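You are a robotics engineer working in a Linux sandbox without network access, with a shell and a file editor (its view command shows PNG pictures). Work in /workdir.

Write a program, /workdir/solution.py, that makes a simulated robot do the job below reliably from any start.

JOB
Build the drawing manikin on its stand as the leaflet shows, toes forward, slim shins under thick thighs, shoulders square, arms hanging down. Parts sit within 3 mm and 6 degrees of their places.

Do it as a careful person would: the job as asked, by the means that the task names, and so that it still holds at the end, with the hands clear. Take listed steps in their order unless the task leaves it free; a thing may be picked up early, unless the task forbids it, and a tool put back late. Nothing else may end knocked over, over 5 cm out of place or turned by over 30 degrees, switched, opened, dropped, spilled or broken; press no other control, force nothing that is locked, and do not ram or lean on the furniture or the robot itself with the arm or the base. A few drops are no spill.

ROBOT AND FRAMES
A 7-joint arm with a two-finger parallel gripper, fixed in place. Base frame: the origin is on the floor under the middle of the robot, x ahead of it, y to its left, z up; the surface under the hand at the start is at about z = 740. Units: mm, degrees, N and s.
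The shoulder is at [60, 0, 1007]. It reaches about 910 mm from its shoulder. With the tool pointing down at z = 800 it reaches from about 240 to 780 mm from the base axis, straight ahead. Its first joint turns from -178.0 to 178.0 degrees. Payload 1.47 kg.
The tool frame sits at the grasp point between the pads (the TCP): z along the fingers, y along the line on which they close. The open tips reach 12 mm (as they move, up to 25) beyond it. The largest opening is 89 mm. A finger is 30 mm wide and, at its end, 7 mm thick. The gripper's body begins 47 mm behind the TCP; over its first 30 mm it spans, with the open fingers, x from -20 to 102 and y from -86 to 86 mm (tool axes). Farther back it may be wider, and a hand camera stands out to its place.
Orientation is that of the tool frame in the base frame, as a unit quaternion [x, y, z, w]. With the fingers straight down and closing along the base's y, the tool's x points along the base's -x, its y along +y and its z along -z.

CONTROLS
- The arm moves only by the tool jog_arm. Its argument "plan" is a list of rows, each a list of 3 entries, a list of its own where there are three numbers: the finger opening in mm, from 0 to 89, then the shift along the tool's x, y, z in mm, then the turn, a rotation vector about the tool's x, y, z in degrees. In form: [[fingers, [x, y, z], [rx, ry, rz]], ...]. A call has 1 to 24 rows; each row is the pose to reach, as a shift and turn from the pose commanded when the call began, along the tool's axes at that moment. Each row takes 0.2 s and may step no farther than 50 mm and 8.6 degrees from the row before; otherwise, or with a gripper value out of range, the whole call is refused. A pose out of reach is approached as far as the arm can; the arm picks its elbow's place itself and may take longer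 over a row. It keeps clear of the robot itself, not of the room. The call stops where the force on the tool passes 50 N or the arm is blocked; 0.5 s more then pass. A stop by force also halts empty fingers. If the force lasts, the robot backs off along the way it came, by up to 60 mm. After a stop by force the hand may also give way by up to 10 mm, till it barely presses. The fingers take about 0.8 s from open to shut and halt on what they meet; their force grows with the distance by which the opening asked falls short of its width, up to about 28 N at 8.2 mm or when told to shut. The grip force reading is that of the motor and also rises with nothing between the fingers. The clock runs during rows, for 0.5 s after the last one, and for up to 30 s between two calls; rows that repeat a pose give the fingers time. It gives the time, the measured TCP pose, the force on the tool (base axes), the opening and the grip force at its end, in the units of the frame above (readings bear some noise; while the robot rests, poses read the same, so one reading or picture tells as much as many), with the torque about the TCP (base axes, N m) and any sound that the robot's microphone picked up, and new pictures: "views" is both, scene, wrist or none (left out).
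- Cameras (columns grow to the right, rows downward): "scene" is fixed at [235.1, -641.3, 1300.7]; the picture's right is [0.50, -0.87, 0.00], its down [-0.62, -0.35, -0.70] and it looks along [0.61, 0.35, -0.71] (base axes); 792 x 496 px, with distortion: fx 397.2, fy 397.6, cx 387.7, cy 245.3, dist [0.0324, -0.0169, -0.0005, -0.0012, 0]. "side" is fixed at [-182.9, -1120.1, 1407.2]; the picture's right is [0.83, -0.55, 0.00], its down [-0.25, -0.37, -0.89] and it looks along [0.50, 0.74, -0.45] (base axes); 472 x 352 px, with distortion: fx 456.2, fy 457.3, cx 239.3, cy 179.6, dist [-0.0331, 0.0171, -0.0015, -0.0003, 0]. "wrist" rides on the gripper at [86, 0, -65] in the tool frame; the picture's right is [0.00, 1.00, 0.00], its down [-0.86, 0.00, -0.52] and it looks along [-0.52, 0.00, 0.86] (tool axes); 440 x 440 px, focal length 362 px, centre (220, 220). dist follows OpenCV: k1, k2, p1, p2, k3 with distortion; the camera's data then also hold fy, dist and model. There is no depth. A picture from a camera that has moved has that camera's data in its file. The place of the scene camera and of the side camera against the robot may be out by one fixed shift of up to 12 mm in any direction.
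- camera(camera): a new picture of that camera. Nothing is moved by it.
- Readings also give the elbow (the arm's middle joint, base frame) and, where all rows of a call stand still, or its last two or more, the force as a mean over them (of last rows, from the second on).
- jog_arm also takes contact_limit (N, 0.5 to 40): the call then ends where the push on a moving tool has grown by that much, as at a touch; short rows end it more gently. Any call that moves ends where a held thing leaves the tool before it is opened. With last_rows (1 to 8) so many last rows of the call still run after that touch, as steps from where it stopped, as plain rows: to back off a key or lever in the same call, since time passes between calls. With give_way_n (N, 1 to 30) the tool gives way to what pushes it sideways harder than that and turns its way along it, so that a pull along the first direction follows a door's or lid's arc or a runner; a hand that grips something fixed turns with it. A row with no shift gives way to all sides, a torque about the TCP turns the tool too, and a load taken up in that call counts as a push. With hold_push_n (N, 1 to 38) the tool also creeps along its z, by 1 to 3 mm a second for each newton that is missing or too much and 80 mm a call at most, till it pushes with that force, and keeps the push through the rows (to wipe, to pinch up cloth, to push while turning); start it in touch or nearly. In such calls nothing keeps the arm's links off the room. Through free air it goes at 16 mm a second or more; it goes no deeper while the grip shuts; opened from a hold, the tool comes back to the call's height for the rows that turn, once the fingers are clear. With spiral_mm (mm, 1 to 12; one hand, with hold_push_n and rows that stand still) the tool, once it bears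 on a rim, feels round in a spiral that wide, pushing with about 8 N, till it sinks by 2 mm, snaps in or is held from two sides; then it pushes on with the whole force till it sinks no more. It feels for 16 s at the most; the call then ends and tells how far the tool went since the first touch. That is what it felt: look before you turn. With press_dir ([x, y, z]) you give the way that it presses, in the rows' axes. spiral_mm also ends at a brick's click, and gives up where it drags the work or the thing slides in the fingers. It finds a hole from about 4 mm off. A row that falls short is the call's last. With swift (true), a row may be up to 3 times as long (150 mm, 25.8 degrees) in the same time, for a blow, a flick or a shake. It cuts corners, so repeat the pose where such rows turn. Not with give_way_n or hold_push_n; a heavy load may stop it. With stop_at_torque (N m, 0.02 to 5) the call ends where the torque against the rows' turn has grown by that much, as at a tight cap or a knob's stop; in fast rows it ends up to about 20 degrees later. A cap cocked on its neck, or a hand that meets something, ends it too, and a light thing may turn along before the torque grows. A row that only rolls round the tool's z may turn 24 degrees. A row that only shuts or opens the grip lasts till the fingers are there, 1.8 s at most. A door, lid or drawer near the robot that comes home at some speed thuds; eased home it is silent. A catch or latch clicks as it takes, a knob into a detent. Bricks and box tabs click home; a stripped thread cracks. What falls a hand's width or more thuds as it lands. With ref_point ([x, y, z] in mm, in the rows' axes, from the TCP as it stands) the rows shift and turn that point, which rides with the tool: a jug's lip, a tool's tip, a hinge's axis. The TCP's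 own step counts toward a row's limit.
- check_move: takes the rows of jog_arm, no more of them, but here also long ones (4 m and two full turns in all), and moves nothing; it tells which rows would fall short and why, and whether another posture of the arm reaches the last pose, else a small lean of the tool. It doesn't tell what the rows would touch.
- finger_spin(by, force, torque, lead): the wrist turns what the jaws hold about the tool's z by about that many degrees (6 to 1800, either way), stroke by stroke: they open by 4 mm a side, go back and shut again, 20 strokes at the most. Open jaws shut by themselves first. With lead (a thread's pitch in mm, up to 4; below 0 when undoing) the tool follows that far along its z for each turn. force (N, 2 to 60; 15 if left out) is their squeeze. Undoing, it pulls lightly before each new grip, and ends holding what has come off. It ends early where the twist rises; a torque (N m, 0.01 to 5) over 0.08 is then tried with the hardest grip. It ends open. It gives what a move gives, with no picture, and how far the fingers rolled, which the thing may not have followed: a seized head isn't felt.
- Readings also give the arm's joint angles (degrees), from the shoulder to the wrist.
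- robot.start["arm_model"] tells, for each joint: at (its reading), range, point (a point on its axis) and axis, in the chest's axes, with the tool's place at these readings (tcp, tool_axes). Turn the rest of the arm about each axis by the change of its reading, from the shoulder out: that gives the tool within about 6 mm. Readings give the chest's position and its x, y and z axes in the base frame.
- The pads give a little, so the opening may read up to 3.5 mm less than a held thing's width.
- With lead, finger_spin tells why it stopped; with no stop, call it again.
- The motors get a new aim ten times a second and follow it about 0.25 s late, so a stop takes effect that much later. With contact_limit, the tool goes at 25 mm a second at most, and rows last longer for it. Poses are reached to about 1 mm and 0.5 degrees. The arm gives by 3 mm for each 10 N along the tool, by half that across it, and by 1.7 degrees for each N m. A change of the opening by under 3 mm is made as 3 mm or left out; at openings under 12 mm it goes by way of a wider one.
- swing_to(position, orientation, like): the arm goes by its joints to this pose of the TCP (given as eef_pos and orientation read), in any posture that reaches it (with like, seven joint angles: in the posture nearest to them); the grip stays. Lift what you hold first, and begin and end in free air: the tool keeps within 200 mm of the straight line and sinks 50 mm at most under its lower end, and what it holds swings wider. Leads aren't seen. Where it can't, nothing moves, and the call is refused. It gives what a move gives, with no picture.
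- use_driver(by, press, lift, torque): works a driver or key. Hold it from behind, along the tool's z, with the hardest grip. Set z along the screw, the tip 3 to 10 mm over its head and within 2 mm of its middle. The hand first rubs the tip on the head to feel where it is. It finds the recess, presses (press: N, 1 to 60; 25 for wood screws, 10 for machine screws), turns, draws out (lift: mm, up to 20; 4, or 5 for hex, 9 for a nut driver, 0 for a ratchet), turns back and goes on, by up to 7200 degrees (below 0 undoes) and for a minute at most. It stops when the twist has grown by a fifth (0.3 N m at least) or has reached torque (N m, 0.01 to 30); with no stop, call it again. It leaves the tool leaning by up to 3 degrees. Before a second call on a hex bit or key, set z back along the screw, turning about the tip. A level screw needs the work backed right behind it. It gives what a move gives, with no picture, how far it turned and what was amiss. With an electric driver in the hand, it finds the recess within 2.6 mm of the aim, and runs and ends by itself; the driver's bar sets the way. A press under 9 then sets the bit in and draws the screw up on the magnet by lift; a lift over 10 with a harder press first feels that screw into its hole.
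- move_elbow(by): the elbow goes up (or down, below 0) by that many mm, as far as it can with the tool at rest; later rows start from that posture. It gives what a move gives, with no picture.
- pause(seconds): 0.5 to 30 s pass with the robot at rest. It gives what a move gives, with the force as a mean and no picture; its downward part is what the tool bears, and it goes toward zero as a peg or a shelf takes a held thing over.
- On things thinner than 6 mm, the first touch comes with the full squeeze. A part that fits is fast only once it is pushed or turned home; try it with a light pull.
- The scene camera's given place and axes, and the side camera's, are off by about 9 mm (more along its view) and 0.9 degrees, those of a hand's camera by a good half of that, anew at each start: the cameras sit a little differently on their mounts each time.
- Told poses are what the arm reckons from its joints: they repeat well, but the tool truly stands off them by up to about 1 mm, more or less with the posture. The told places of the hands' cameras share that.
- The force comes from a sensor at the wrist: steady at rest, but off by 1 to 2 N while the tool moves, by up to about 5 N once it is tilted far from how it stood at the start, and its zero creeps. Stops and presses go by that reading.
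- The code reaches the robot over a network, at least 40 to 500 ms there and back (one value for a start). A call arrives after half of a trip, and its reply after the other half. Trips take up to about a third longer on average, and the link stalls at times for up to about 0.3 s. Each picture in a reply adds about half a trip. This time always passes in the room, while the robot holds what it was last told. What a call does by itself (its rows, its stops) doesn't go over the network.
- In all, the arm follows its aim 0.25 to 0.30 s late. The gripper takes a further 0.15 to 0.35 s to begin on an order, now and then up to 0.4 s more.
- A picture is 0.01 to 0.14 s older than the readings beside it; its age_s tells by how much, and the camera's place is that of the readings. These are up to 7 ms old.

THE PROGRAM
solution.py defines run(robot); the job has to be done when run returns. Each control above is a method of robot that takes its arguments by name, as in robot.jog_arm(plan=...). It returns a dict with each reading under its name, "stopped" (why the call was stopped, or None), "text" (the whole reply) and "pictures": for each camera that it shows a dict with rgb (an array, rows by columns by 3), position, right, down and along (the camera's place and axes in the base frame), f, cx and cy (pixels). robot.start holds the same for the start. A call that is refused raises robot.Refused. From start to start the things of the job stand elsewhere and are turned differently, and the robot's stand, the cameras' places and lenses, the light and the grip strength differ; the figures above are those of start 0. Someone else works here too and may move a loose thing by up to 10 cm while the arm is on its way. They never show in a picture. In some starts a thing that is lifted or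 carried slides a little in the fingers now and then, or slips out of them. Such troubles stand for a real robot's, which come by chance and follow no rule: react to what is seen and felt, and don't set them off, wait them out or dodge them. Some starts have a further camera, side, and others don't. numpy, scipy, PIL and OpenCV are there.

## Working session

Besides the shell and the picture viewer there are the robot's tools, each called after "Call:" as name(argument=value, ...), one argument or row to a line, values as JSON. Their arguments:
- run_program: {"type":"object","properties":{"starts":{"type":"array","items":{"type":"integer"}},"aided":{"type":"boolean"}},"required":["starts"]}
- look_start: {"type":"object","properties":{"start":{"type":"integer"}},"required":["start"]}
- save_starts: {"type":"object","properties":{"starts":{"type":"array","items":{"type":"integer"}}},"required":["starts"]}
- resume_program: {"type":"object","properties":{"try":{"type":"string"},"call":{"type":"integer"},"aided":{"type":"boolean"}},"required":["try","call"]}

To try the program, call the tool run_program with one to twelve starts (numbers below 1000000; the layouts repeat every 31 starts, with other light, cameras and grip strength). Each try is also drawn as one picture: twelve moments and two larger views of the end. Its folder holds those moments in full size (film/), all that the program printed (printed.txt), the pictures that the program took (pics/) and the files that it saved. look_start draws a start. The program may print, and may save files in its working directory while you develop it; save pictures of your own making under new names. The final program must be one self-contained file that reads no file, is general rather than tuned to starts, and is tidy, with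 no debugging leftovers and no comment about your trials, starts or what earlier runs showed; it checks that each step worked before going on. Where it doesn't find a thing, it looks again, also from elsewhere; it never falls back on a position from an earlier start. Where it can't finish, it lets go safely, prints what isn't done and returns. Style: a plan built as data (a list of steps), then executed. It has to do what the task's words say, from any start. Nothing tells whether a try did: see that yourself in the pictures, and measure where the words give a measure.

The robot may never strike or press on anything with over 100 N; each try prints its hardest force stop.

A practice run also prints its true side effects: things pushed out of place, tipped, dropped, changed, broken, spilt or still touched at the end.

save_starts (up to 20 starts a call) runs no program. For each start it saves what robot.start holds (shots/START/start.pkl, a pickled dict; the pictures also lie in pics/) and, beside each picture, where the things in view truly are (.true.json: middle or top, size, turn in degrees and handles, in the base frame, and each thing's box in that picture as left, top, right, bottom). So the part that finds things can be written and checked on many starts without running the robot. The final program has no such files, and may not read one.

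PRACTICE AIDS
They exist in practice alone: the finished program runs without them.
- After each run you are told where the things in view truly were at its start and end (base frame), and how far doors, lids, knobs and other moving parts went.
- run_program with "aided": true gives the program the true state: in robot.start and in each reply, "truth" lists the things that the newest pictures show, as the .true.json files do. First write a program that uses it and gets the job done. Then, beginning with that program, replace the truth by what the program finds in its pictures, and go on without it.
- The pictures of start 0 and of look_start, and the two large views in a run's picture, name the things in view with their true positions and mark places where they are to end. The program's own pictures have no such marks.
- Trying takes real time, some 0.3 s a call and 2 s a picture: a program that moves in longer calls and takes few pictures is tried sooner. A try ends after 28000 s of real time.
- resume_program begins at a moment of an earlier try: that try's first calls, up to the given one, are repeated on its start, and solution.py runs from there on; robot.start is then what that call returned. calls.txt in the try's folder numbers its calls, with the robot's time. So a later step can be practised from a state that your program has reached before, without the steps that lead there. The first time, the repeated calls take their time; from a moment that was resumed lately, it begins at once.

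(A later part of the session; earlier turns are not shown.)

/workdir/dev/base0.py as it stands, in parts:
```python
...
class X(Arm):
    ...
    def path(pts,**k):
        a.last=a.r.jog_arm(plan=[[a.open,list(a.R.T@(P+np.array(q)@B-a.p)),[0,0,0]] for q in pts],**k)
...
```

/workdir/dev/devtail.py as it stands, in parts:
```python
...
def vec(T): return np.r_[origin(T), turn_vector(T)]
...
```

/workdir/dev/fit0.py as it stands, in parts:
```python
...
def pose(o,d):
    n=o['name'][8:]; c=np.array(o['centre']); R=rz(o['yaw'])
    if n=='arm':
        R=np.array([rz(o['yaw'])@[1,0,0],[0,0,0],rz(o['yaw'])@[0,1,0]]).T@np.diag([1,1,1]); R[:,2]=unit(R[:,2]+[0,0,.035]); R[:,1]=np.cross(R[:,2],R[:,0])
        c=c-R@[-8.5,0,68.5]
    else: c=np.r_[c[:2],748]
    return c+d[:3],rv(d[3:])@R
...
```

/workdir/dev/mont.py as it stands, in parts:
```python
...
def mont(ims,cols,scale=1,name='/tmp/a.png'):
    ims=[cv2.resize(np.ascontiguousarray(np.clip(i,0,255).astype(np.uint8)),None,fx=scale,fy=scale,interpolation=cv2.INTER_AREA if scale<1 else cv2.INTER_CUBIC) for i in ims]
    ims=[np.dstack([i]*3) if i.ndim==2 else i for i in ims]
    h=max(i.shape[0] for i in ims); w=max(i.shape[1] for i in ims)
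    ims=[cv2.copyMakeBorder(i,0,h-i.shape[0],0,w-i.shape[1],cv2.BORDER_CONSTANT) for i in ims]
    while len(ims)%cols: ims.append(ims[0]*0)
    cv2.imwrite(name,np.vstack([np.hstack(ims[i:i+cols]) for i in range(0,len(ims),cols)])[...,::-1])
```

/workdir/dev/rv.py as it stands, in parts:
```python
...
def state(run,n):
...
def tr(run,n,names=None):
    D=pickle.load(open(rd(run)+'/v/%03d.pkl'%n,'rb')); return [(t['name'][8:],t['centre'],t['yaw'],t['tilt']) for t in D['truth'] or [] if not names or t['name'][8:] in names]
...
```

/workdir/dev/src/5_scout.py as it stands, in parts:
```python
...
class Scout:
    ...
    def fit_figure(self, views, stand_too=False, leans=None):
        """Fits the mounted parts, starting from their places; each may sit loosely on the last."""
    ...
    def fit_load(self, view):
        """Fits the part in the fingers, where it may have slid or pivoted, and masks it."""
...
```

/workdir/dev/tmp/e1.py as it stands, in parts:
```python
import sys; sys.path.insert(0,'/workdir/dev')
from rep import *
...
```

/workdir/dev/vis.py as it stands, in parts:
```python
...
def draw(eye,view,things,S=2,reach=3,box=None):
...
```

Call:
run_program(
  starts=[0,2,5,6,4,9],
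  aided=true,
)

```text
start 0: the program ran to its end; ended at 1380 s after 763 calls; force stops 0; side effects: manikin head is still touched; picture: runs/029_start0/film.png
truly, at the start (base frame, mm): manikin stand middle [458.0, -176.0, 774.0], turned 94.0 degrees; manikin foot middle [310.0, 126.0, 757.0], turned -130.0 degrees; manikin shin middle [404.0, 42.0, 791.0], turned 139.0 degrees; manikin thigh middle [295.0, 29.0, 795.0], turned -84.0 degrees; manikin foot middle [404.0, -459.0, 757.0], turned 100.0 degrees; manikin shin middle [330.0, -166.0, 791.0], turned 21.0 degrees; manikin thigh middle [584.0, -65.0, 795.0], turned -3.0 degrees; manikin hips middle [454.0, 19.0, 783.0], turned -85.0 degrees; manikin waist ball middle [442.0, 213.0, 759.0], turned 168.0 degrees; manikin chest middle [540.0, -409.0, 787.0], turned 141.0 degrees; manikin head middle [578.0, -288.0, 775.0], turned -145.0 degrees; manikin arm middle [434.0, 264.0, 757.0], turned 91.0 degrees; manikin arm middle [452.0, -509.0, 757.0], turned -89.0 degrees; manikin work board middle [441.0, -123.0, 750.0], turned -89.0 degrees; manikin leaflet middle [764.0, -80.0, 873.0], turned -80.0 degrees
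truly, at the end (base frame, mm): manikin stand middle [457.0, -175.0, 774.0], turned 144.0 degrees; manikin foot middle [466.0, -196.0, 777.0], turned -36.0 degrees; manikin shin middle [438.0, -161.0, 827.0], turned 117.0 degrees; manikin thigh middle [436.0, -151.0, 901.0], turned 99.0 degrees; manikin foot middle [434.0, -173.0, 777.0], turned -35.0 degrees; manikin shin middle [471.0, -183.0, 828.0], turned 90.0 degrees; manikin thigh middle [470.0, -171.0, 902.0], turned 106.0 degrees; manikin hips middle [458.0, -144.0, 966.0], turned -29.0 degrees; manikin waist ball middle [460.0, -141.0, 976.0], turned -5.0 degrees; manikin chest middle [467.0, -124.0, 1020.0], turned 146.0 degrees; manikin head middle [474.0, -104.0, 1066.0], turned 149.0 degrees; manikin arm middle [434.0, 264.0, 757.0], turned 91.0 degrees; manikin arm middle [342.0, -42.0, 755.0], turned 107.0 degrees; manikin work board middle [441.0, -123.0, 750.0], turned -89.0 degrees; manikin leaflet middle [764.0, -80.0, 873.0], turned -80.0 degrees
left arm: the left arm does not find its hole
overview: a move was refused: it found no way there; nothing moved
overview: a move was refused: it found no way there; nothing moved
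overview: the arm was stopped on its way
Not done: head, left arm, right arm

start 2: the program ran to its end; ended at 594 s after 312 calls; force stops 0; side effects: none; picture: runs/029_start2/film.png
truly, at the start (base frame, mm): manikin stand middle [617.0, 105.0, 774.0], turned 154.0 degrees; manikin foot middle [337.0, 342.0, 757.0], turned -108.0 degrees; manikin shin middle [105.0, 463.0, 791.0], turned 30.0 degrees; manikin thigh middle [302.0, 272.0, 795.0], turned -9.0 degrees; manikin foot middle [394.0, 375.0, 757.0], turned -163.0 degrees; manikin shin middle [609.0, -48.0, 791.0], turned -102.0 degrees; manikin thigh middle [721.0, 172.0, 795.0], turned 86.0 degrees; manikin hips middle [178.0, 424.0, 783.0], turned -175.0 degrees; manikin waist ball middle [376.0, 445.0, 759.0], turned -115.0 degrees; manikin chest middle [632.0, 253.0, 787.0], turned -60.0 degrees; manikin head middle [412.0, 192.0, 775.0], turned -117.0 degrees; manikin arm middle [155.0, 547.0, 757.0], turned 135.0 degrees; manikin arm middle [699.0, -1.0, 757.0], turned -45.0 degrees
truly, at the end (base frame, mm): manikin stand middle [617.0, 104.0, 774.0], turned 154.0 degrees; manikin foot middle [424.0, 290.0, 757.0], turned -1.0 degrees; manikin shin middle [105.0, 463.0, 791.0], turned 30.0 degrees; manikin thigh middle [302.0, 272.0, 795.0], turned -9.0 degrees; manikin foot middle [612.0, 93.0, 779.0], turned 66.0 degrees; manikin shin middle [609.0, -48.0, 791.0], turned -102.0 degrees; manikin thigh middle [721.0, 172.0, 795.0], turned 86.0 degrees; manikin hips middle [178.0, 424.0, 783.0], turned -175.0 degrees; manikin waist ball middle [376.0, 445.0, 759.0], turned -115.0 degrees; manikin chest middle [632.0, 253.0, 787.0], turned -60.0 degrees;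 manikin head middle [412.0, 192.0, 775.0], turned -117.0 degrees; manikin arm middle [155.0, 548.0, 757.0], turned 135.0 degrees; manikin arm middle [699.0, -1.0, 757.0], turned -45.0 degrees; manikin work board middle [426.0, 272.0, 750.0], turned -45.0 degrees; manikin leaflet middle [698.0, 443.0, 873.0], turned -42.0 degrees
left foot: the foot slipped in the fingers
left foot: there is no good grip on the foot
left foot: there is no good grip on the foot
Not done: left foot, right foot, left shin, right shin, left thigh, right thigh, hips, waist ball, chest, head, left arm, right arm

start 5: the program ran to its end; ended at 1975 s after 1046 calls; force stops 1, the hardest at 50 N; side effects: none; picture: runs/029_start5/film.png
truly, at the start (base frame, mm): manikin stand middle [373.0, 455.0, 774.0], turned 61.0 degrees; manikin foot middle [268.0, 328.0, 757.0], turned 26.0 degrees; manikin shin middle [141.0, 471.0, 791.0], turned -107.0 degrees; manikin thigh middle [444.0, 330.0, 795.0], turned 167.0 degrees; manikin foot middle [320.0, 356.0, 757.0], turned 48.0 degrees; manikin shin middle [603.0, 170.0, 791.0], turned 141.0 degrees; manikin thigh middle [518.0, 82.0, 795.0], turned 111.0 degrees; manikin hips middle [245.0, 689.0, 783.0], turned 133.0 degrees; manikin waist ball middle [29.0, 589.0, 759.0], turned 179.0 degrees; manikin chest middle [399.0, 250.0, 787.0], turned 101.0 degrees; manikin head middle [530.0, 353.0, 775.0], turned 135.0 degrees; manikin arm middle [102.0, 660.0, 757.0], turned 136.0 degrees; manikin arm middle [656.0, 121.0, 757.0], turned -44.0 degrees
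truly, at the end (base frame, mm): manikin stand middle [452.0, 380.0, 800.0], turned 38.0 degrees; manikin foot middle [468.0, 392.0, 780.0], turned 30.0 degrees; manikin shin middle [464.0, 323.0, 794.0], turned -154.0 degrees; manikin thigh middle [500.0, 259.0, 781.0], turned 105.0 degrees; manikin foot middle [437.0, 368.0, 795.0], turned 32.0 degrees; manikin shin middle [493.0, 345.0, 781.0], turned -24.0 degrees; manikin thigh middle [531.0, 280.0, 770.0], turned -148.0 degrees; manikin hips middle [552.0, 212.0, 769.0], turned 35.0 degrees; manikin waist ball middle [559.0, 203.0, 768.0], turned 35.0 degrees; manikin chest middle [585.0, 161.0, 769.0], turned -149.0 degrees; manikin head middle [613.0, 114.0, 768.0], turned -143.0 degrees; manikin arm middle [104.0, 659.0, 755.0], turned 136.0 degrees; manikin arm middle [356.0, 239.0, 755.0], turned 17.0 degrees
hips: the fingers missed the hips
left arm: the left arm does not find its hole
head: no head is to be seen
head: no head is to be seen
overview: the arm was stopped on its way
waist ball: no waist ball is to be seen
overview: the stand is not to be seen
overview: the stand is not to be seen
Not done: waist ball, chest, head, left arm, right arm

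start 6: the program ran to its end; ended at 1390 s after 837 calls; force stops 0; side effects: none; picture: runs/029_start6/film.png
truly, at the start (base frame, mm): manikin stand middle [391.0, 432.0, 774.0], turned 111.0 degrees; manikin foot middle [-62.0, 583.0, 757.0], turned 154.0 degrees; manikin shin middle [126.0, 702.0, 791.0], turned 94.0 degrees; manikin thigh middle [123.0, 553.0, 795.0], turned -122.0 degrees; manikin foot middle [486.0, 188.0, 757.0], turned 163.0 degrees; manikin shin middle [306.0, 238.0, 791.0], turned 129.0 degrees; manikin thigh middle [343.0, 302.0, 795.0], turned 23.0 degrees; manikin hips middle [234.0, 450.0, 783.0], turned 22.0 degrees; manikin waist ball middle [254.0, 620.0, 759.0], turned -121.0 degrees; manikin chest middle [569.0, 281.0, 787.0], turned 84.0 degrees; manikin head middle [209.0, 299.0, 775.0], turned 31.0 degrees; manikin arm middle [9.0, 682.0, 757.0], turned 136.0 degrees; manikin arm middle [566.0, 145.0, 757.0], turned -44.0 degrees; manikin work board middle [286.0, 412.0, 750.0], turned -44.0 degrees
truly, at the end (base frame, mm): manikin stand middle [392.0, 432.0, 774.0], turned 81.0 degrees; manikin foot middle [377.0, 414.0, 777.0], turned -99.0 degrees; manikin shin middle [395.0, 452.0, 827.0], turned 75.0 degrees; manikin thigh middle [395.0, 452.0, 901.0], turned -86.0 degrees; manikin foot middle [383.0, 453.0, 777.0], turned -98.0 degrees; manikin shin middle [389.0, 412.0, 827.0], turned 136.0 degrees; manikin thigh middle [389.0, 412.0, 901.0], turned 153.0 degrees; manikin hips middle [392.0, 432.0, 967.0], turned 81.0 degrees; manikin waist ball middle [392.0, 431.0, 977.0], turned -48.0 degrees; manikin chest middle [392.0, 432.0, 1025.0], turned -98.0 degrees; manikin head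 middle [392.0, 432.0, 1075.0], turned 52.0 degrees; manikin arm middle [190.0, 348.0, 758.0], turned 29.0 degrees; manikin arm middle [387.0, 399.0, 975.0], turned -99.0 degrees; manikin work board middle [286.0, 412.0, 750.0], turned -44.0 degrees; manikin leaflet middle [518.0, 626.0, 873.0], turned -54.0 degrees
left foot: the fingers missed the foot
right arm: the right arm does not go home
right arm: the right arm does not find its hole
right arm: the right arm does not go home
Not done: right arm

start 4: the program ran to its end; ended at 1763 s after 922 calls; force stops 0; side effects: manikin chest is still touched; picture: runs/029_start4/film.png
truly, at the start (base frame, mm): manikin stand middle [311.0, 424.0, 774.0], turned 163.0 degrees; manikin foot middle [378.0, 201.0, 757.0], turned 22.0 degrees; manikin shin middle [326.0, 245.0, 791.0], turned -77.0 degrees; manikin thigh middle [466.0, 322.0, 795.0], turned 68.0 degrees; manikin foot middle [295.0, 176.0, 757.0], turned -15.0 degrees; manikin shin middle [566.0, 293.0, 791.0], turned 165.0 degrees; manikin thigh middle [451.0, 85.0, 795.0], turned -140.0 degrees; manikin hips middle [65.0, 431.0, 783.0], turned 81.0 degrees; manikin waist ball middle [107.0, 530.0, 759.0], turned -97.0 degrees; manikin chest middle [479.0, 237.0, 787.0], turned 124.0 degrees; manikin head middle [682.0, 1.0, 754.0], turned -89.0 degrees; manikin arm middle [81.0, 614.0, 757.0], turned 135.0 degrees; manikin arm middle [628.0, 67.0, 757.0], turned -45.0 degrees; manikin work board middle [354.0, 339.0, 750.0], turned -45.0 degrees
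truly, at the end (base frame, mm): manikin stand middle [317.0, 418.0, 787.0], turned -144.0 degrees; manikin foot middle [340.0, 420.0, 785.0], turned 35.0 degrees; manikin shin middle [351.0, 414.0, 834.0], turned -123.0 degrees; manikin thigh middle [352.0, 357.0, 895.0], turned 30.0 degrees; manikin foot middle [308.0, 397.0, 788.0], turned 36.0 degrees; manikin shin middle [318.0, 389.0, 836.0], turned -79.0 degrees; manikin thigh middle [384.0, 383.0, 894.0], turned 142.0 degrees; manikin hips middle [400.0, 336.0, 942.0], turned 39.0 degrees; manikin waist ball middle [405.0, 330.0, 949.0], turned 61.0 degrees; manikin chest middle [428.0, 303.0, 980.0], turned -138.0 degrees; manikin head middle [454.0, 273.0, 1013.0], turned -22.0 degrees; manikin arm middle [453.0, 336.0, 755.0], turned -17.0 degrees; manikin arm middle [454.0, 321.0, 928.0], turned 42.0 degrees; manikin work board middle [354.0, 339.0, 750.0], turned -45.0 degrees; manikin leaflet middle [574.0, 578.0, 873.0], turned -38.0 degrees
left arm: the left arm does not find its hole
overview: the arm was stopped on its way
overview: the arm was stopped on its way
right arm: the right arm does not find its hole
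head: no head is to be seen
overview: the arm was stopped on its way
Not done: head, right arm

start 9: the program ran to its end; ended at 1306 s after 759 calls; force stops 0; side effects: none; picture: runs/029_start9/film.png
truly, at the start (base frame, mm): manikin stand middle [520.0, -141.0, 774.0], turned -17.0 degrees; manikin foot middle [500.0, -282.0, 757.0], turned -58.0 degrees; manikin shin middle [543.0, 237.0, 791.0], turned -23.0 degrees; manikin thigh middle [323.0, 158.0, 795.0], turned -25.0 degrees; manikin foot middle [501.0, -552.0, 755.0], turned -10.0 degrees; manikin shin middle [405.0, -427.0, 791.0], turned 16.0 degrees; manikin thigh middle [377.0, -45.0, 795.0], turned -17.0 degrees; manikin hips middle [471.0, 169.0, 783.0], turned 150.0 degrees; manikin waist ball middle [425.0, 38.0, 759.0], turned 99.0 degrees; manikin chest middle [571.0, -393.0, 787.0], turned -180.0 degrees; manikin head middle [423.0, -246.0, 775.0], turned -87.0 degrees; manikin arm middle [439.0, 284.0, 757.0], turned 89.0 degrees; manikin arm middle [421.0, -488.0, 757.0], turned -91.0 degrees; manikin work board middle [428.0, -102.0, 750.0], turned -91.0 degrees; manikin leaflet middle [747.0, -62.0, 873.0], turned -90.0 degrees
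truly, at the end (base frame, mm): manikin stand middle [519.0, -141.0, 774.0], turned -31.0 degrees; manikin foot middle [530.0, -161.0, 777.0], turned -31.0 degrees; manikin shin middle [537.0, -150.0, 827.0], turned -46.0 degrees; manikin thigh middle [505.0, -125.0, 901.0], turned -86.0 degrees; manikin foot middle [496.0, -141.0, 777.0], turned -32.0 degrees; manikin shin middle [503.0, -129.0, 827.0], turned 178.0 degrees; manikin thigh middle [539.0, -146.0, 901.0], turned -66.0 degrees; manikin hips middle [524.0, -132.0, 967.0], turned 148.0 degrees; manikin waist ball middle [524.0, -131.0, 977.0], turned -52.0 degrees; manikin chest middle [526.0, -128.0, 1025.0], turned -36.0 degrees; manikin head middle [528.0, -125.0, 1075.0], turned -114.0 degrees; manikin arm middle [439.0, 284.0, 757.0], turned 89.0 degrees; manikin arm middle [327.0, -189.0, 755.0], turned 106.0 degrees; manikin work board middle [428.0, -102.0, 750.0], turned -91.0 degrees
left arm: the left arm does not find its hole
overview: a move was refused: it found no way there; nothing moved
overview: a move was refused: it found no way there; nothing moved
overview: a move was refused: it found no way there; nothing moved
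Not done: head, left arm, right arm
```

```bash
cd /workdir; for s in 6 ; do echo "=== $s"; sed -n '/STEP hips/,$p' runs/029_start$s/notes.txt | grep -v "patch\|filled\| load \|width\|seated" | cut -c1-170 | head -150; done
```

```text
=== 6
 898  72 STEP hips
 907  73 take hips 19.15 0 [ -0.     0.    26.89   0.   180.     0.  ] [-0.04 -0.07 -0.  ] 1.00 180.00
 942  76 sight 3 ((left thigh [ 0.08 -0.26  0.11 -0.07  0.22 -0.59] 0.99 169.00) (right thigh [ 0.71 -0.09  0.07 -0.22 -0.07 -0.95] 0.97 146.00))
 942  76 pins [ 0.09  0.51 14.09] -0.64
 960  76 peck [0. 0.] [-0.34 -0.74 -6.42]
 971  76 seat 4 [-0.6  -0.54 -0.73  0.14 -0.12 -0.23]
1001  78 after hips [-0.65 -0.33 -0.33 -0.05  0.01 -0.4 ] (0.79 0.41) 0.99 143.00
1001  78 STEP waist ball
1010  79 take waist ball 23.66 7.50 [ -0.    -0.    29.71 -23.49 178.46   0.  ] [-0.14 -0.18 -0.  ] 1.00 112.00
1049  82 sight 3 ((hips [-0.25 -0.46 -0.79 -0.11 -0.05 -0.21] 0.88 290.00))
1049  82 pins [-0.29  0.34 33.21] 0
1060  82 peck [0. 0.] [-0.02  0.53 -5.78]
1077  82 seat 4 [ 0.6   0.77 -0.57 -0.03 -0.17 -0.03]
1085  83 after waist ball [-0.26  0.21 -0.22  0.15 -0.17 -0.27] (0.41 0.23) 0.91 23.00
1085  83 STEP chest
1091  84 take chest 6.13 0 [   0.     -0.     51.84 -180.      0.      0.  ] [ 0.07 -0.35 -0.  ] 0.98 216.00
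1130  87 sight 3 ((hips [-0.4  -0.27 -0.07  0.18  0.12 -0.49] 1.00 146.00))
1130  87 pins [-0.44  0.33 13.93] 0
1141  87 peck [0. 0.] [-0.67 -0.22 -5.93]
1153  87 seat 4 [ 0.54  0.65 -0.19  0.19  0.02  0.26]
1186  89 after chest [-0.04  0.49 -0.35  0.07  0.18  0.17] (0.57 0.26) 1.00 168.00
1186  89 STEP head
1194  90 take head 6.27 0 [  0.     0.    48.55 155.88  90.    -0.  ] [-0.07  0.22 -0.  ] 1.00 117.00
1234  93 sight 3 ((chest [-0.02  0.28 -0.3  -0.17  0.32  0.18] 1.00 404.00))
1234  93 pins [-0.44  0.48 13.7 ] 0
1246  93 peck [0. 0.] [-0.05  0.33 -6.1 ]
1258  93 seat 4 [ 0.16  0.68 -0.7   0.3   0.13 -0.3 ]
1288  95 after head [-0.24  0.6   0.12 -0.31 -0.21  0.29] (0.85 0.38) 1.00 76.00
1288  95 STEP left arm
1297  96 take arm 38.51 7.50 [  5.56 -20.76  73.   -58.11 -75.73 -58.11] [-2.38  2.4   0.06] 1.00 165.00
1332  99 sight 3 ((chest [-0.37  2.06 -0.39  0.88  0.03  0.94] 0.91 185.00))
1332  99 mouth [18.04 -0.82 -0.69]
1364  99 sweep 0 True [-8.95 -0.11 -0.57]
1371 100 depth [-23.21   2.04  46.91] 0.44 [ 1.26  1.95 -0.21  1.47 -0.95  5.97]
1436 101 depth [-14.48   0.87  46.94] 0.34 [ 1.04  0.31 -0.21  1.6   0.15 -1.85]
1457 102 after left arm [-1.34  0.05 -0.77  0.06  0.49 -1.12] (1.03 1.23) 1.00 130.00
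1457 102 STEP right arm
1467 103 take arm 40.00 0 [  5.18  19.31  73.    58.11 -75.73  58.11] [ 2.3  -2.29  0.08] 1.00 164.00
1500 106 sight 3 ((chest [-0.25  1.07 -0.83  0.1  -0.13 -4.41] 0.72 158.00))
1500 106 mouth [17.24 -1.42 -1.06]
1525 106 sweep 0 True [-8.5   0.06  0.07]
1533 107 depth [30.25 -0.63 46.  ] 0.57 [-7.07 -0.15  0.11  0.08 -0.62 -1.25]
1569 107 sweep 1.80 True [-10.06   1.78   0.36]
1576 108 depth [20.99  1.19 46.62] 0.48 [ 0.86 -0.5  -0.49 -0.55 -1.49 -2.79]
1641 109 depth [16.61  4.76 47.74] 0.67 [-2.95 -1.25 -0.55  2.39 -0.29 -4.21]
1692 110 depth [16.38  4.63 47.7 ] 0.67 [-3.5  -1.51 -0.51  2.11  0.01 -5.27]
1741 111 depth [16.24  4.87 47.77] 0.62 [-3.45 -1.23 -0.51  2.26 -0.56 -4.97]
1741 111 TROUBLE the right arm does not go home
1741 111 STEP free hand
1791 112 STEP overview
1896 126 stock [ -4.69  -3.2  -10.44  -0.25   0.12  -0.53] [287.24 410.88 749.  ] [391.73 432.29 749.    -0.    -0.   -98.1 ] () (stand left foot right foot left shin rig
1896 126 STEP stand
1896 126 STEP right arm
1929 127 take arm 38.64 7.50 [  5.56  20.76  73.    58.11 -75.73  58.11] [-0.12 -0.28  0.  ] 1.00 165.00
1967 130 sight 3 ((chest [-0.05  0.57 -0.66 -1.46 -0.29 -4.84] 0.66 167.00))
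1967 130 mouth [17.35 -0.88 -0.79]
1998 130 sweep 0 True [-8.13  0.4  -0.45]
2005 131 depth [30.38 -0.2  45.8 ] 0.69 [-7.5  -0.8   0.02  0.29 -0.33 -0.11]
2040 131 sweep 1.80 True [-9.54  1.21 -0.05]
2048 132 depth [29.82  2.31 46.29] 0.71 [-7.43 -0.72  0.03  0.32 -0.74 -0.62]
2086 132 sweep -1.80 True [-8.91 -1.81 -0.54]
2093 133 depth [30.15 -0.99 45.8 ] 0.59 [-7.76 -0.87  0.18  0.33 -0.02 -1.06]
2119 136 sight 3 ((chest [-0.83  0.23 -0.71 -1.15 -0.33 -5.53] 0.68 167.00))
2119 136 mouth [16.49 -1.84 -0.81]
2150 136 sweep 0 True [-8.3   0.21 -0.9 ]
2157 137 depth [30.15 -0.96 45.67] 0.66 [-8.43 -0.61  0.02  0.86  0.12 -0.55]
2193 137 sweep 1.50 True [-9.28  1.32 -0.31]
2200 138 depth [29.74  1.86 46.15] 0.64 [-8.45 -1.    0.11  0.45  0.03 -1.59]
2239 138 sweep -1.50 True [-9.54 -1.33 -0.55]
2247 139 depth [30.11 -0.68 45.9 ] 0.56 [-8.9  -0.67  0.12  0.48 -0.07 -1.98]
2290 139 sweep 3 False [-8.37  2.39 -3.23]
2321 139 sweep -3 False [-8.57 -3.29 -2.83]
2337 139 sweep 4.50 False [-8.13  3.92 -2.63]
2353 139 sweep -4.50 False [-8.09 -5.03 -3.23]
2359 139 TROUBLE the right arm does not find its hole
2359 139 STEP free hand
2394 140 STEP overview
2489 154 stock [ -4.69  -3.2  -10.44  -0.25   0.12  -0.53] [287.24 410.88 749.  ] [391.56 432.04 749.    -0.    -0.   -98.44] () (stand left foot right foot left shin rig
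2489 154 STEP stand
2489 154 STEP right arm
2521 155 take arm 37.05 7.50 [  5.56  20.76  73.    58.11 -75.73  58.11] [0.31 0.16 0.06] 1.00 165.00
2554 158 sight 3 ((chest [-0.58  0.35 -0.53 -1.72 -0.27 -6.4 ] 0.65 164.00))
2554 158 mouth [16.79 -1.73 -0.66]
2584 158 sweep 0 True [-8.85  0.72 -0.18]
2591 159 depth [22.21  0.02 46.41] 0.55 [ 0.65 -1.36 -0.27 -1.01 -1.29 -4.78]
2660 160 depth [16.12  5.32 47.97] 0.65 [-3.41 -1.64 -0.53  1.95 -0.   -6.64]
2709 161 depth [16.04  3.96 47.71] 0.58 [-2.3  -0.71 -0.58  2.05 -0.86 -3.12]
2761 162 depth [16.54  2.44 47.56] 0.62 [-1.55  0.04 -0.24  3.25 -0.77  1.61]
2761 162 TROUBLE the right arm does not go home
```

```bash
cd /workdir/dev; cat > tmp/f1.py <<'E'
import sys; sys.path.insert(0,'/workdir/dev')
from rv import *
ims=[]
for run,n in [('029_6',n) for n in (99,100,101,106,107,108,109,111,133)]:
    b,v=state(run,n); print(run,n,tr(run,n,['chest','arm','head']))
    im=np.ascontiguousarray(cv2.resize(np.uint8(v.rgb),None,fx=1.3,fy=1.3)[::-1,::-1]); cv2.putText(im,f'{run} {n}',(5,20),0,.7,(255,0,0),2); ims.append(im)
mont(ims,3)
E
OMP_NUM_THREADS=1 python tmp/f1.py
```

```text
029_6 99 [('chest', [392.0, 432.0, 1025.0], -98.0, 0), ('head', [391.0, 432.0, 1075.0], 53.0, 0), ('arm', [11.0, 680.0, 755.0], 136.0, 88), ('arm', [379.0, 342.0, 975.0], -99.0, 0)]
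029_6 100 [('chest', [392.0, 432.0, 1025.0], -98.0, 1), ('head', [391.0, 431.0, 1075.0], 53.0, 1), ('arm', [11.0, 680.0, 755.0], 136.0, 88), ('arm', [386.0, 391.0, 975.0], -100.0, 0)]
029_6 101 [('chest', [392.0, 432.0, 1025.0], -98.0, 0), ('head', [392.0, 432.0, 1075.0], 53.0, 0), ('arm', [11.0, 680.0, 755.0], 136.0, 88), ('arm', [388.0, 400.0, 975.0], -99.0, 0)]
029_6 106 [('chest', [392.0, 432.0, 1025.0], -99.0, 0), ('head', [392.0, 432.0, 1075.0], 52.0, 0), ('arm', [405.0, 522.0, 976.0], 83.0, 0), ('arm', [388.0, 401.0, 975.0], -99.0, 1)]
029_6 107 [('chest', [391.0, 424.0, 1025.0], -99.0, 1), ('head', [391.0, 424.0, 1076.0], 51.0, 1), ('arm', [399.0, 473.0, 975.0], 84.0, 0), ('arm', [386.0, 393.0, 975.0], -99.0, 1)]
029_6 108 [('chest', [392.0, 432.0, 1025.0], -99.0, 0), ('head', [392.0, 432.0, 1075.0], 52.0, 0), ('arm', [397.0, 471.0, 975.0], 83.0, 0), ('arm', [387.0, 400.0, 975.0], -98.0, 1)]
029_6 109 [('chest', [392.0, 432.0, 1025.0], -98.0, 0), ('head', [392.0, 431.0, 1075.0], 53.0, 0), ('arm', [397.0, 464.0, 976.0], 83.0, 0), ('arm', [388.0, 400.0, 975.0], -98.0, 1)]
029_6 111 [('chest', [392.0, 431.0, 1025.0], -98.0, 1), ('head', [392.0, 431.0, 1075.0], 53.0, 1), ('arm', [396.0, 463.0, 976.0], 83.0, 0), ('arm', [388.0, 400.0, 975.0], -98.0, 1)]
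029_6 133 [('chest', [392.0, 424.0, 1025.0], -99.0, 1), ('head', [392.0, 424.0, 1076.0], 52.0, 1), ('arm', [400.0, 472.0, 974.0], 84.0, 0), ('arm', [386.0, 392.0, 975.0], -99.0, 2)]
```

View /tmp/a.png

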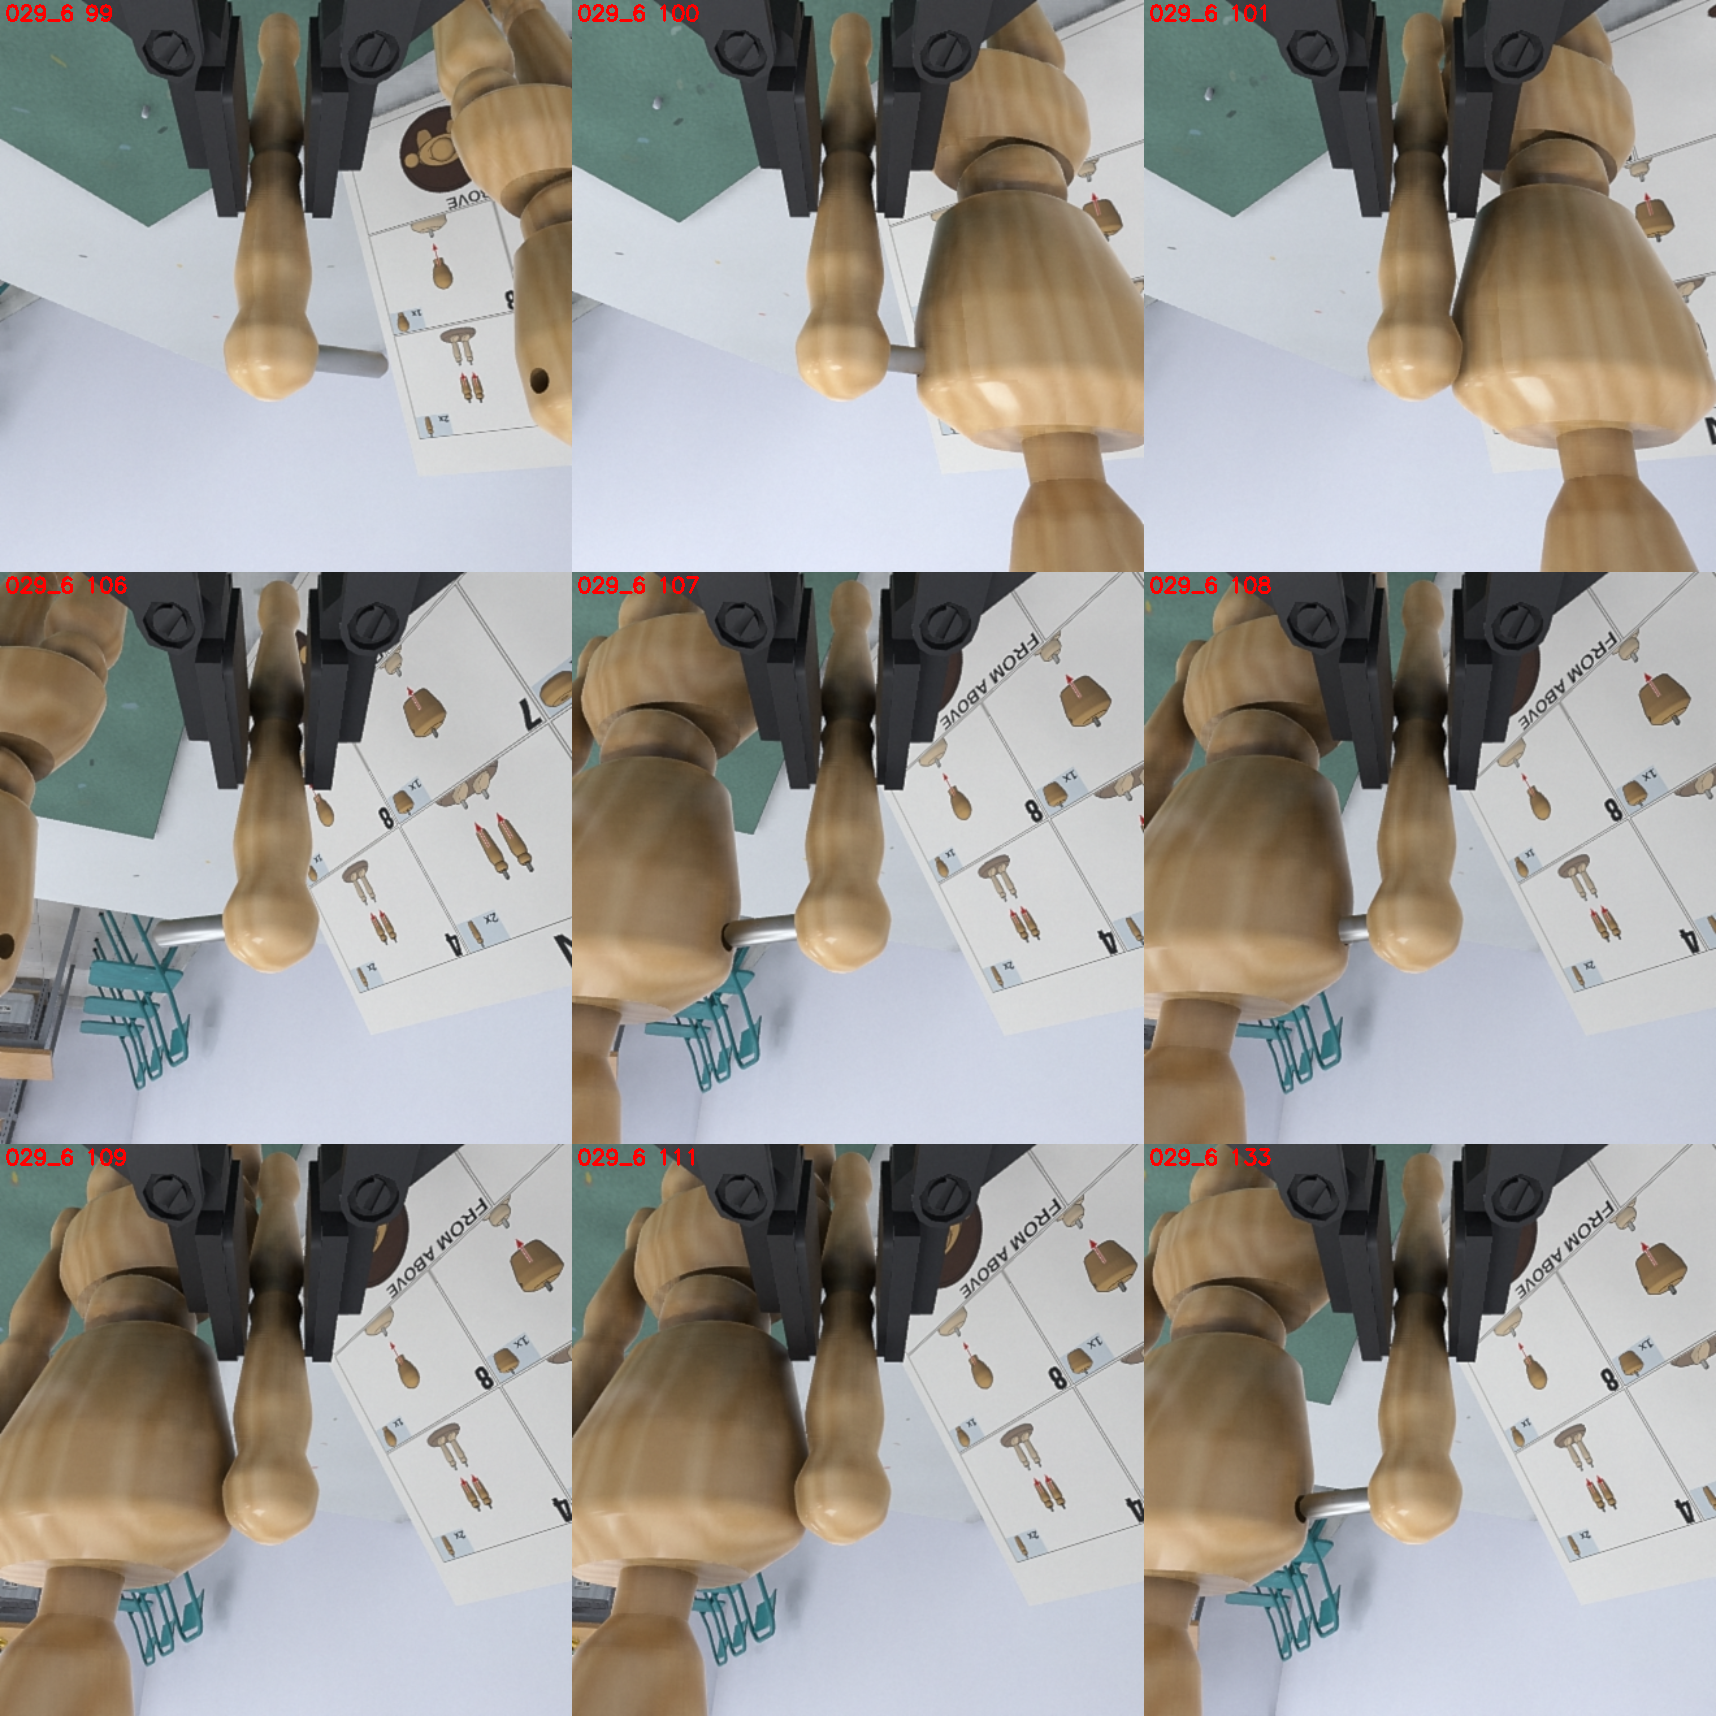

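```bash
cd /workdir; for s in 0 9 ; do echo "=== $s"; sed -n '/STEP left arm/,$p' runs/029_start$s/notes.txt | grep -v "patch\|filled\|width\|seated" | cut -c1-130 | head -48; done
```

```text
=== 0
1413  82 STEP left arm
1421  83 take arm 36.72 0 [  5.18 -19.31  73.   -58.11 -75.73 -58.11] [0.43 0.33 0.07] 0.99 171.00
1446  84 load arm [ 0.03 -0.12  0.51  0.71 -0.69 -0.35] 0.98 -0.70 160.00
1451  85 load arm [-0.07 -0.07  0.6   0.78 -0.69 -0.44] 1.00 -0.70 163.00
1456  86 load arm [-0.03 -0.12  0.56  0.59 -0.69 -0.37] 0.96 -0.63 162.00
1457  86 sight 3 ((chest [ 0.1  -0.18 -0.47 -0.24  0.37  0.94] 0.90 172.00))
1457  86 mouth [17.29  0.49 -0.57]
1489  86 sweep 0 True [-8.77  0.13 -0.87]
1495  87 load arm [-0.02 -0.1   0.57  0.46 -0.69 -0.39] 0.99 -0.33 162.00
1496  87 depth [-31.     0.83  46.51] 0.79 [ 9.1  -0.75 -0.57  0.2  -0.03  1.9 ]
1536  87 sweep 1.80 True [-9.09  1.89 -1.48]
1542  88 load arm [-0.08 -0.07  0.56  0.81 -0.68 -0.37] 0.99 -0.60 164.00
1543  88 depth [-31.08   0.97  46.41] 0.83 [ 9.47 -1.11 -0.53  0.68 -0.77  0.94]
1583  88 sweep -1.80 True [-8.9  -2.34 -1.51]
1589  89 load arm [-0.11 -0.09  0.54  0.69 -0.67 -0.37] 0.99 -0.50 164.00
1591  89 depth [-33.56   9.64  44.58] 0.81 [ 8.74 -1.52 -2.52  6.57  4.06  2.77]
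1611  90 load arm [ 0.04 -0.14  0.47  0.7  -0.68 -0.34] 0.98 -0.70 162.00
1615  91 load arm [-0.04 -0.11  0.53  0.44 -0.7  -0.46] 0.99 -0.62 163.00
1620  92 load arm [-0.08 -0.13  0.57  0.66 -0.75 -0.39] 0.95 -0.67 161.00
1621  92 sight 3 ((chest [ 0.74  0.21 -0.22 -0.74  0.07 -2.13] 0.91 170.00))
1621  92 mouth [16.87 -1.98 -0.5 ]
1654  92 sweep 0 False [-9.1   0.19 -2.85]
1690  92 sweep 1.50 True [-9.25  1.3  -1.34]
1696  93 load arm [-0.08 -0.09  0.55  0.57 -0.7  -0.39] 0.99 -0.50 163.00
1697  93 depth [-33.34   8.05  46.15] 0.78 [ 9.74 -1.78 -2.31  5.83  2.23  1.32]
1736  93 sweep -1.50 True [-8.36 -1.12 -1.07]
1742  94 load arm [-0.04 -0.11  0.51  0.52 -0.73 -0.38] 1.00 -0.67 161.00
1743  94 depth [-33.43   8.9   45.81] 0.79 [ 9.28 -1.64 -2.41  5.57  3.08  0.27]
1784  94 sweep 3 True [-8.93  2.75 -0.63]
1791  95 load arm [-0.11 -0.1   0.53  0.61 -0.73 -0.41] 0.99 -0.60 163.00
1792  95 depth [-28.6    0.32  47.68] 0.83 [ 7.05 -0.98 -1.13  1.52 -0.41 -2.26]
1838  95 sweep -3 False [-9.87 -2.81 -2.41]
1866  95 sweep 4.50 False [-9.43  5.1  -2.01]
1885  95 sweep -4.50 False [-9.22 -4.01 -2.37]
1891  95 TROUBLE the left arm does not find its hole
1891  95 STEP free hand
1898  96 load arm [-0.   -0.14  0.41  0.63 -0.77 -0.35] 0.94 -0.74 160.00
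1962  96 STEP overview
2174 119 refused [ -63.3  -26.7   -3.4  133.5   -1.1   73.8 -157. ] [ -50.96  -56.71    0.    146.03   10.07  102.97 -140.84]
2175 119 refused [ -56.5  -42.    -1.8  140.     4.2   88.  -148.6] [ -50.96  -56.71    0.    146.03   10.07  102.97 -140.84]
2176 119 refused [ -56.5  -42.    -1.8  140.     4.2   88.  -148.6] [ -53.73  -49.36   -0.9   143.02    7.13   95.49 -144.72]
2176 119 TROUBLE a move was refused: it found no way there; nothing moved
2176 119 STEP free hand
2177 119 STEP overview
2350 139 refused [ -63.6  -26.9   -3.1  133.7   -1.    73.7 -157.2] [ -50.96  -56.71    0.    146.03   10.07  102.97 -140.84]
2352 139 refused [ -56.5  -41.8   -1.9  139.8    4.2   88.3 -148.3] [ -50.96  -56.71    0.    146.03   10.07  102.97 -140.84]
2352 139 refused [ -56.5  -41.8   -1.9  139.8    4.2   88.3 -148.3] [ -53.73  -49.26   -0.95  142.92    7.13   95.64 -144.57]
2352 139 TROUBLE a move was refused: it found no way there; nothing moved
=== 9
1415  91 STEP left arm
1423  92 take arm 37.94 7.50 [  5.56 -20.76  73.   -58.11 -75.73 -58.11] [0.49 0.27 0.17] 1.00 186.00
1446  93 load arm [ 0.28 -0.01  0.35  0.09 -0.61  0.29] 0.92 -0.83 169.00
1451  94 load arm [ 0.23  0.02  0.49  0.39 -0.64  0.27] 0.93 -0.83 168.00
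1455  95 load arm [-0.03  0.1   0.42  0.87 -0.55  0.33] 0.93 -0.67 167.00
1457  95 sight 3 ((chest [ 0.75 -0.3  -0.58 -0.43 -0.02  3.01] 0.93 127.00))
1457  95 mouth [16.93  1.6  -0.88]
1486  95 sweep 0 True [-9.1  -0.38 -0.98]
1491  96 load arm [ 0.17 -0.02  0.54  0.38 -0.74  0.33] 0.97 -0.36 169.00
1492  96 depth [-32.27   1.73  44.84] 0.76 [ 7.8  -1.64 -1.05  2.16  3.36  1.08]
1525  96 sweep 1.80 True [-8.6   2.52 -0.88]
1530  97 load arm [ 0.09  0.05  0.49  1.06 -0.86  0.32] 0.97 -0.55 171.00
1531  97 depth [-31.75   0.68  45.78] 0.61 [ 8.97 -0.96 -0.92  1.81  1.12  2.82]
1568  97 sweep -1.80 False [-8.59 -1.58 -2.71]
1580  98 load arm [ 0.09  0.05  0.54  0.33 -0.54  0.25] 0.95 -0.72 169.00
1585  99 load arm [ 0.11  0.04  0.52  0.36 -0.7   0.25] 0.93 -0.76 167.00
1589 100 load arm [ 0.12  0.03  0.51  0.46 -0.72  0.25] 0.95 -0.76 166.00
1591 100 sight 3 ((chest [ 0.97  0.57 -0.46 -0.44 -0.04 -0.23] 0.91 107.00))
1591 100 mouth [16.76 -1.05 -0.78]
1621 100 sweep 0 False [-8.65 -0.3  -2.53]
1656 100 sweep 1.50 True [-8.92  1.53 -1.76]
1661 101 load arm [ 0.11 -0.02  0.48  0.34 -0.82  0.35] 0.98 -0.27 169.00
1663 101 depth [-32.78   3.75  44.83] 0.73 [ 9.17 -1.03 -1.2   2.92  2.31  1.17]
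1701 101 sweep -1.50 False [-9.11 -1.56 -2.67]
1729 101 sweep 3 False [-8.32  2.81 -2.25]
1764 101 sweep -3 False [-9.05 -3.25 -2.39]
1790 101 sweep 4.50 False [-9.07  4.24 -2.77]
1808 101 sweep -4.50 False [-9.01 -5.09 -3.39]
1814 101 TROUBLE the left arm does not find its hole
1814 101 STEP free hand
1820 102 load arm [ 0.09  0.03  0.49  0.43 -0.67  0.24] 0.96 -0.76 166.00
1858 102 STEP overview
2001 118 refused [ -49.5  -12.1   -2.2  119.3   -2.7   65.  -158.8] [ -69.8   -39.4     0.    140.07    0.73   78.4  -158.35]
2003 118 refused [ -61.4  -26.     0.3  129.9   -0.2   71.4 -159.4] [ -69.8   -39.4     0.    140.07    0.73   78.4  -158.35]
2005 118 refused [ -62.7  -32.8   -2.1  135.    -1.    74.8 -157.9] [ -69.8   -39.4     0.    140.07    0.73   78.4  -158.35]
2005 118 TROUBLE a move was refused: it found no way there; nothing moved
2005 118 STEP free hand
2005 118 STEP overview
2136 134 refused [ -49.8  -12.2   -2.1  119.3   -2.8   65.  -158.9] [ -69.8   -39.4     0.    140.07    0.73   78.4  -158.35]
2137 134 refused [ -60.8  -26.    -0.4  129.9   -0.6   71.6 -158.9] [ -69.8   -39.4     0.    140.07    0.73   78.4  -158.35]
2139 134 refused [ -62.2  -32.9   -2.7  135.1   -1.3   74.9 -157.2] [ -69.8   -39.4     0.    140.07    0.73   78.4  -158.35]
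2139 134 TROUBLE a move was refused: it found no way there; nothing moved
2139 134 STEP free hand
2139 134 STEP overview
2268 150 refused [ -50.   -12.3   -2.1  119.5   -2.4   64.8 -159.4] [ -69.8   -39.4     0.    140.07    0.73   78.4  -158.35]
2269 150 refused [ -61.   -26.1   -0.2  130.    -0.5   71.5 -159.4] [ -69.8   -39.4     0.    140.07    0.73   78.4  -158.35]
2271 150 refused [ -62.3  -33.1   -2.6  135.2   -1.3   74.8 -157.7] [ -69.8   -39.4     0.    140.07    0.73   78.4  -158.35]
2271 150 TROUBLE a move was refused: it found no way there; nothing moved
```

```bash
cd /workdir; for s in 4 5 ; do echo "=== $s"; sed -n '/STEP left arm/,$p' runs/029_start$s/notes.txt | grep -v "patch\|filled\|width\|seated\| load " | cut -c1-130 | head -32; done
```

```text
=== 4
1268  80 STEP left arm
1278  81 take arm 36.12 7.50 [  5.56 -20.76  73.   -58.11 -75.73 -58.11] [-0.18 -0.31  0.09] 1.00 177.00
1316  84 sight 3 ((chest [ 0.46  0.18 -0.54 -1.56  0.34  3.4 ] 0.85 153.00))
1316  84 mouth [16.94  0.39 -0.65]
1355  84 sweep 0 False [-9.14 -0.2  -2.94]
1394  84 sweep 1.80 True [-9.1   1.35 -1.75]
1401  85 depth [-33.59   3.98  47.26] 0.40 [11.9  -1.48 -2.66  4.91  0.32 -0.02]
1442  85 sweep -1.80 False [-9.14 -1.24 -2.23]
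1466  88 sight 3 ((chest [ 1.61 -6.09 -0.89  2.    0.89  1.6 ] 0.83 174.00))
1466  88 mouth [15.33  8.6  -0.75]
1495  88 sweep 0 True [-8.52 -0.62 -1.09]
1503  89 depth [-32.64   2.77  46.9 ] 0.45 [10.3  -4.97 -2.3   6.87  2.05  1.64]
1544  89 sweep 1.50 False [-9.3   2.46 -2.46]
1566  89 sweep -1.50 False [-9.03 -0.73 -1.46]
1582  89 sweep 3 False [-9.35  3.46 -2.06]
1603  89 sweep -3 False [-9.89 -1.83 -2.16]
1620  89 sweep 4.50 False [-9.57  5.29 -2.26]
1641  89 sweep -4.50 False [-9.65 -3.44 -2.36]
1649  89 TROUBLE the left arm does not find its hole
1649  89 STEP free hand
1698  90 STEP overview
1737  96 TROUBLE the arm was stopped on its way
1737  96 STEP free hand
1744  96 STEP overview
1753  96 TROUBLE the arm was stopped on its way
1753  96 STEP free hand
1755  96 STEP overview
1870 110 stock [ 1.51 -1.57  0.51  0.15  0.51  0.04] [353.57 339.27 749.  ] [310.28 425.18 749.    -0.     0.    33.71] () (stand 
1870 110 STEP stand
1870 110 STEP left arm
1905 111 take arm 38.19 0 [  5.18 -19.31  73.   -58.11 -75.73 -58.11] [ 0.19 -0.11  0.07] 1.00 175.00
1946 114 sight 3 ((chest [-0.62 -2.81 -0.14 -0.8   0.28  0.88] 0.79 161.00))
=== 5
1254  91 STEP left arm
1262  92 take arm 37.86 7.50 [  5.56 -20.76  73.   -58.11 -75.73 -58.11] [-0.09 -0.45  0.05] 0.99 183.00
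1300  95 sight 3 ((chest [-0.42 -0.41 -0.2   1.09  0.04  1.36] 0.99 150.00))
1300  95 mouth [17.32 -0.56 -0.53]
1335  95 sweep 0 False [-8.94 -0.63 -3.36]
1366  95 sweep 1.80 False [-9.12  0.85 -2.89]
1382  95 sweep -1.80 False [-9.04 -2.64 -2.59]
1404  98 sight 3 ((chest [-0.9   7.2  -0.69 -3.01 -0.55  1.98] 0.93 183.00))
1404  98 mouth [16.28 10.76 -0.78]
1437  98 sweep 0 True [-8.13 -1.09 -0.98]
1445  99 depth [31.53  1.44 46.14] 0.53 [-9.01  5.02 -1.27 -5.96 -1.32 -2.11]
1486  99 sweep 1.50 False [-9.83  2.33 -1.99]
1511  99 sweep -1.50 False [-9.62  0.01 -2.39]
1528  99 sweep 3 False [-9.85  3.75 -2.09]
1549  99 sweep -3 False [-9.37 -2.25 -3.08]
1567  99 sweep 4.50 False [-9.76  5.39 -1.98]
1587  99 sweep -4.50 False [-9.55 -3.85 -2.29]
1593  99 TROUBLE the left arm does not find its hole
1593  99 STEP free hand
1632 100 STEP overview
1945 137 stock [-0.62  4.18  7.31 -0.23 -0.   -0.54] [377.78 389.48 749.  ] [372.51 455.55 749.     0.    -0.    28.03] (head) (st
1945 137 STEP stand
1945 137 STEP head
1945 137 TROUBLE no head is to be seen
1945 137 STEP free hand
1949 137 STEP overview
2256 174 stock [-0.62  4.18  7.31 -0.23 -0.   -0.54] [377.78 389.48 749.  ] [372.65 455.98 749.     0.    -0.    27.25] (head) (st
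2256 174 STEP stand
2256 174 STEP head
2256 174 TROUBLE no head is to be seen
2256 174 STEP free hand
2260 174 STEP overview
```

```bash
cd /workdir/dev; cat > tmp/f1.py <<'E'
import sys; sys.path.insert(0,'/workdir/dev')
from rv import *
ims=[]
for run,n in [('029_6',105),('029_6',109),('029_0',85),('029_0',87)]:
    b,v=state(run,n); s=b.scout; bl=v.blocked.copy()
    s.fit_load(v); s.fit_figure([v]); c=s.parts['chest']; print(vec(inv(b.room.stand.pose@c.home)@c.pose),c.match,c.marks)
    v.blocked=bl
    im=np.ascontiguousarray(draw(b.scout.eye,v,b.room.things,S=3)); im=cv2.resize(im,None,fx=.72,fy=.72,interpolation=cv2.INTER_AREA); cv2.putText(im,f'{run} {n}',(5,20),0,.7,(255,0,0),2); ims.append(im)
mont(ims,2)
E
OMP_NUM_THREADS=1 python tmp/f1.py
```

```text
load arm [ 0.17 -0.05  0.56 -1.4  -0.1  -0.21] 0.88 0.06 172.00
[ 0.17  1.07 -0.46 -1.35  0.14 -5.05] 0.7413793103448276 0.5833333333333334
load arm [ 0.43  0.11  0.18  0.07 -0.04 -0.17] 0.91 0.00 104.00
[-2.89 -0.82 -0.36  2.48  0.33 -0.84] 0.5428571428571428 0.0
load arm [-0.07 -0.07  0.6   0.78 -0.69 -0.44] 1.00 -0.70 163.00
[ 1.28 -0.76 -0.95  1.25  0.57  0.53] 0.8596491228070176 0.5833333333333334
load arm [-0.02 -0.1   0.57  0.46 -0.69 -0.39] 0.99 -0.33 162.00
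[ 9.1  -0.76 -0.82  0.71  0.08  1.88] 0.7980769230769231 0.09090909090909091
```

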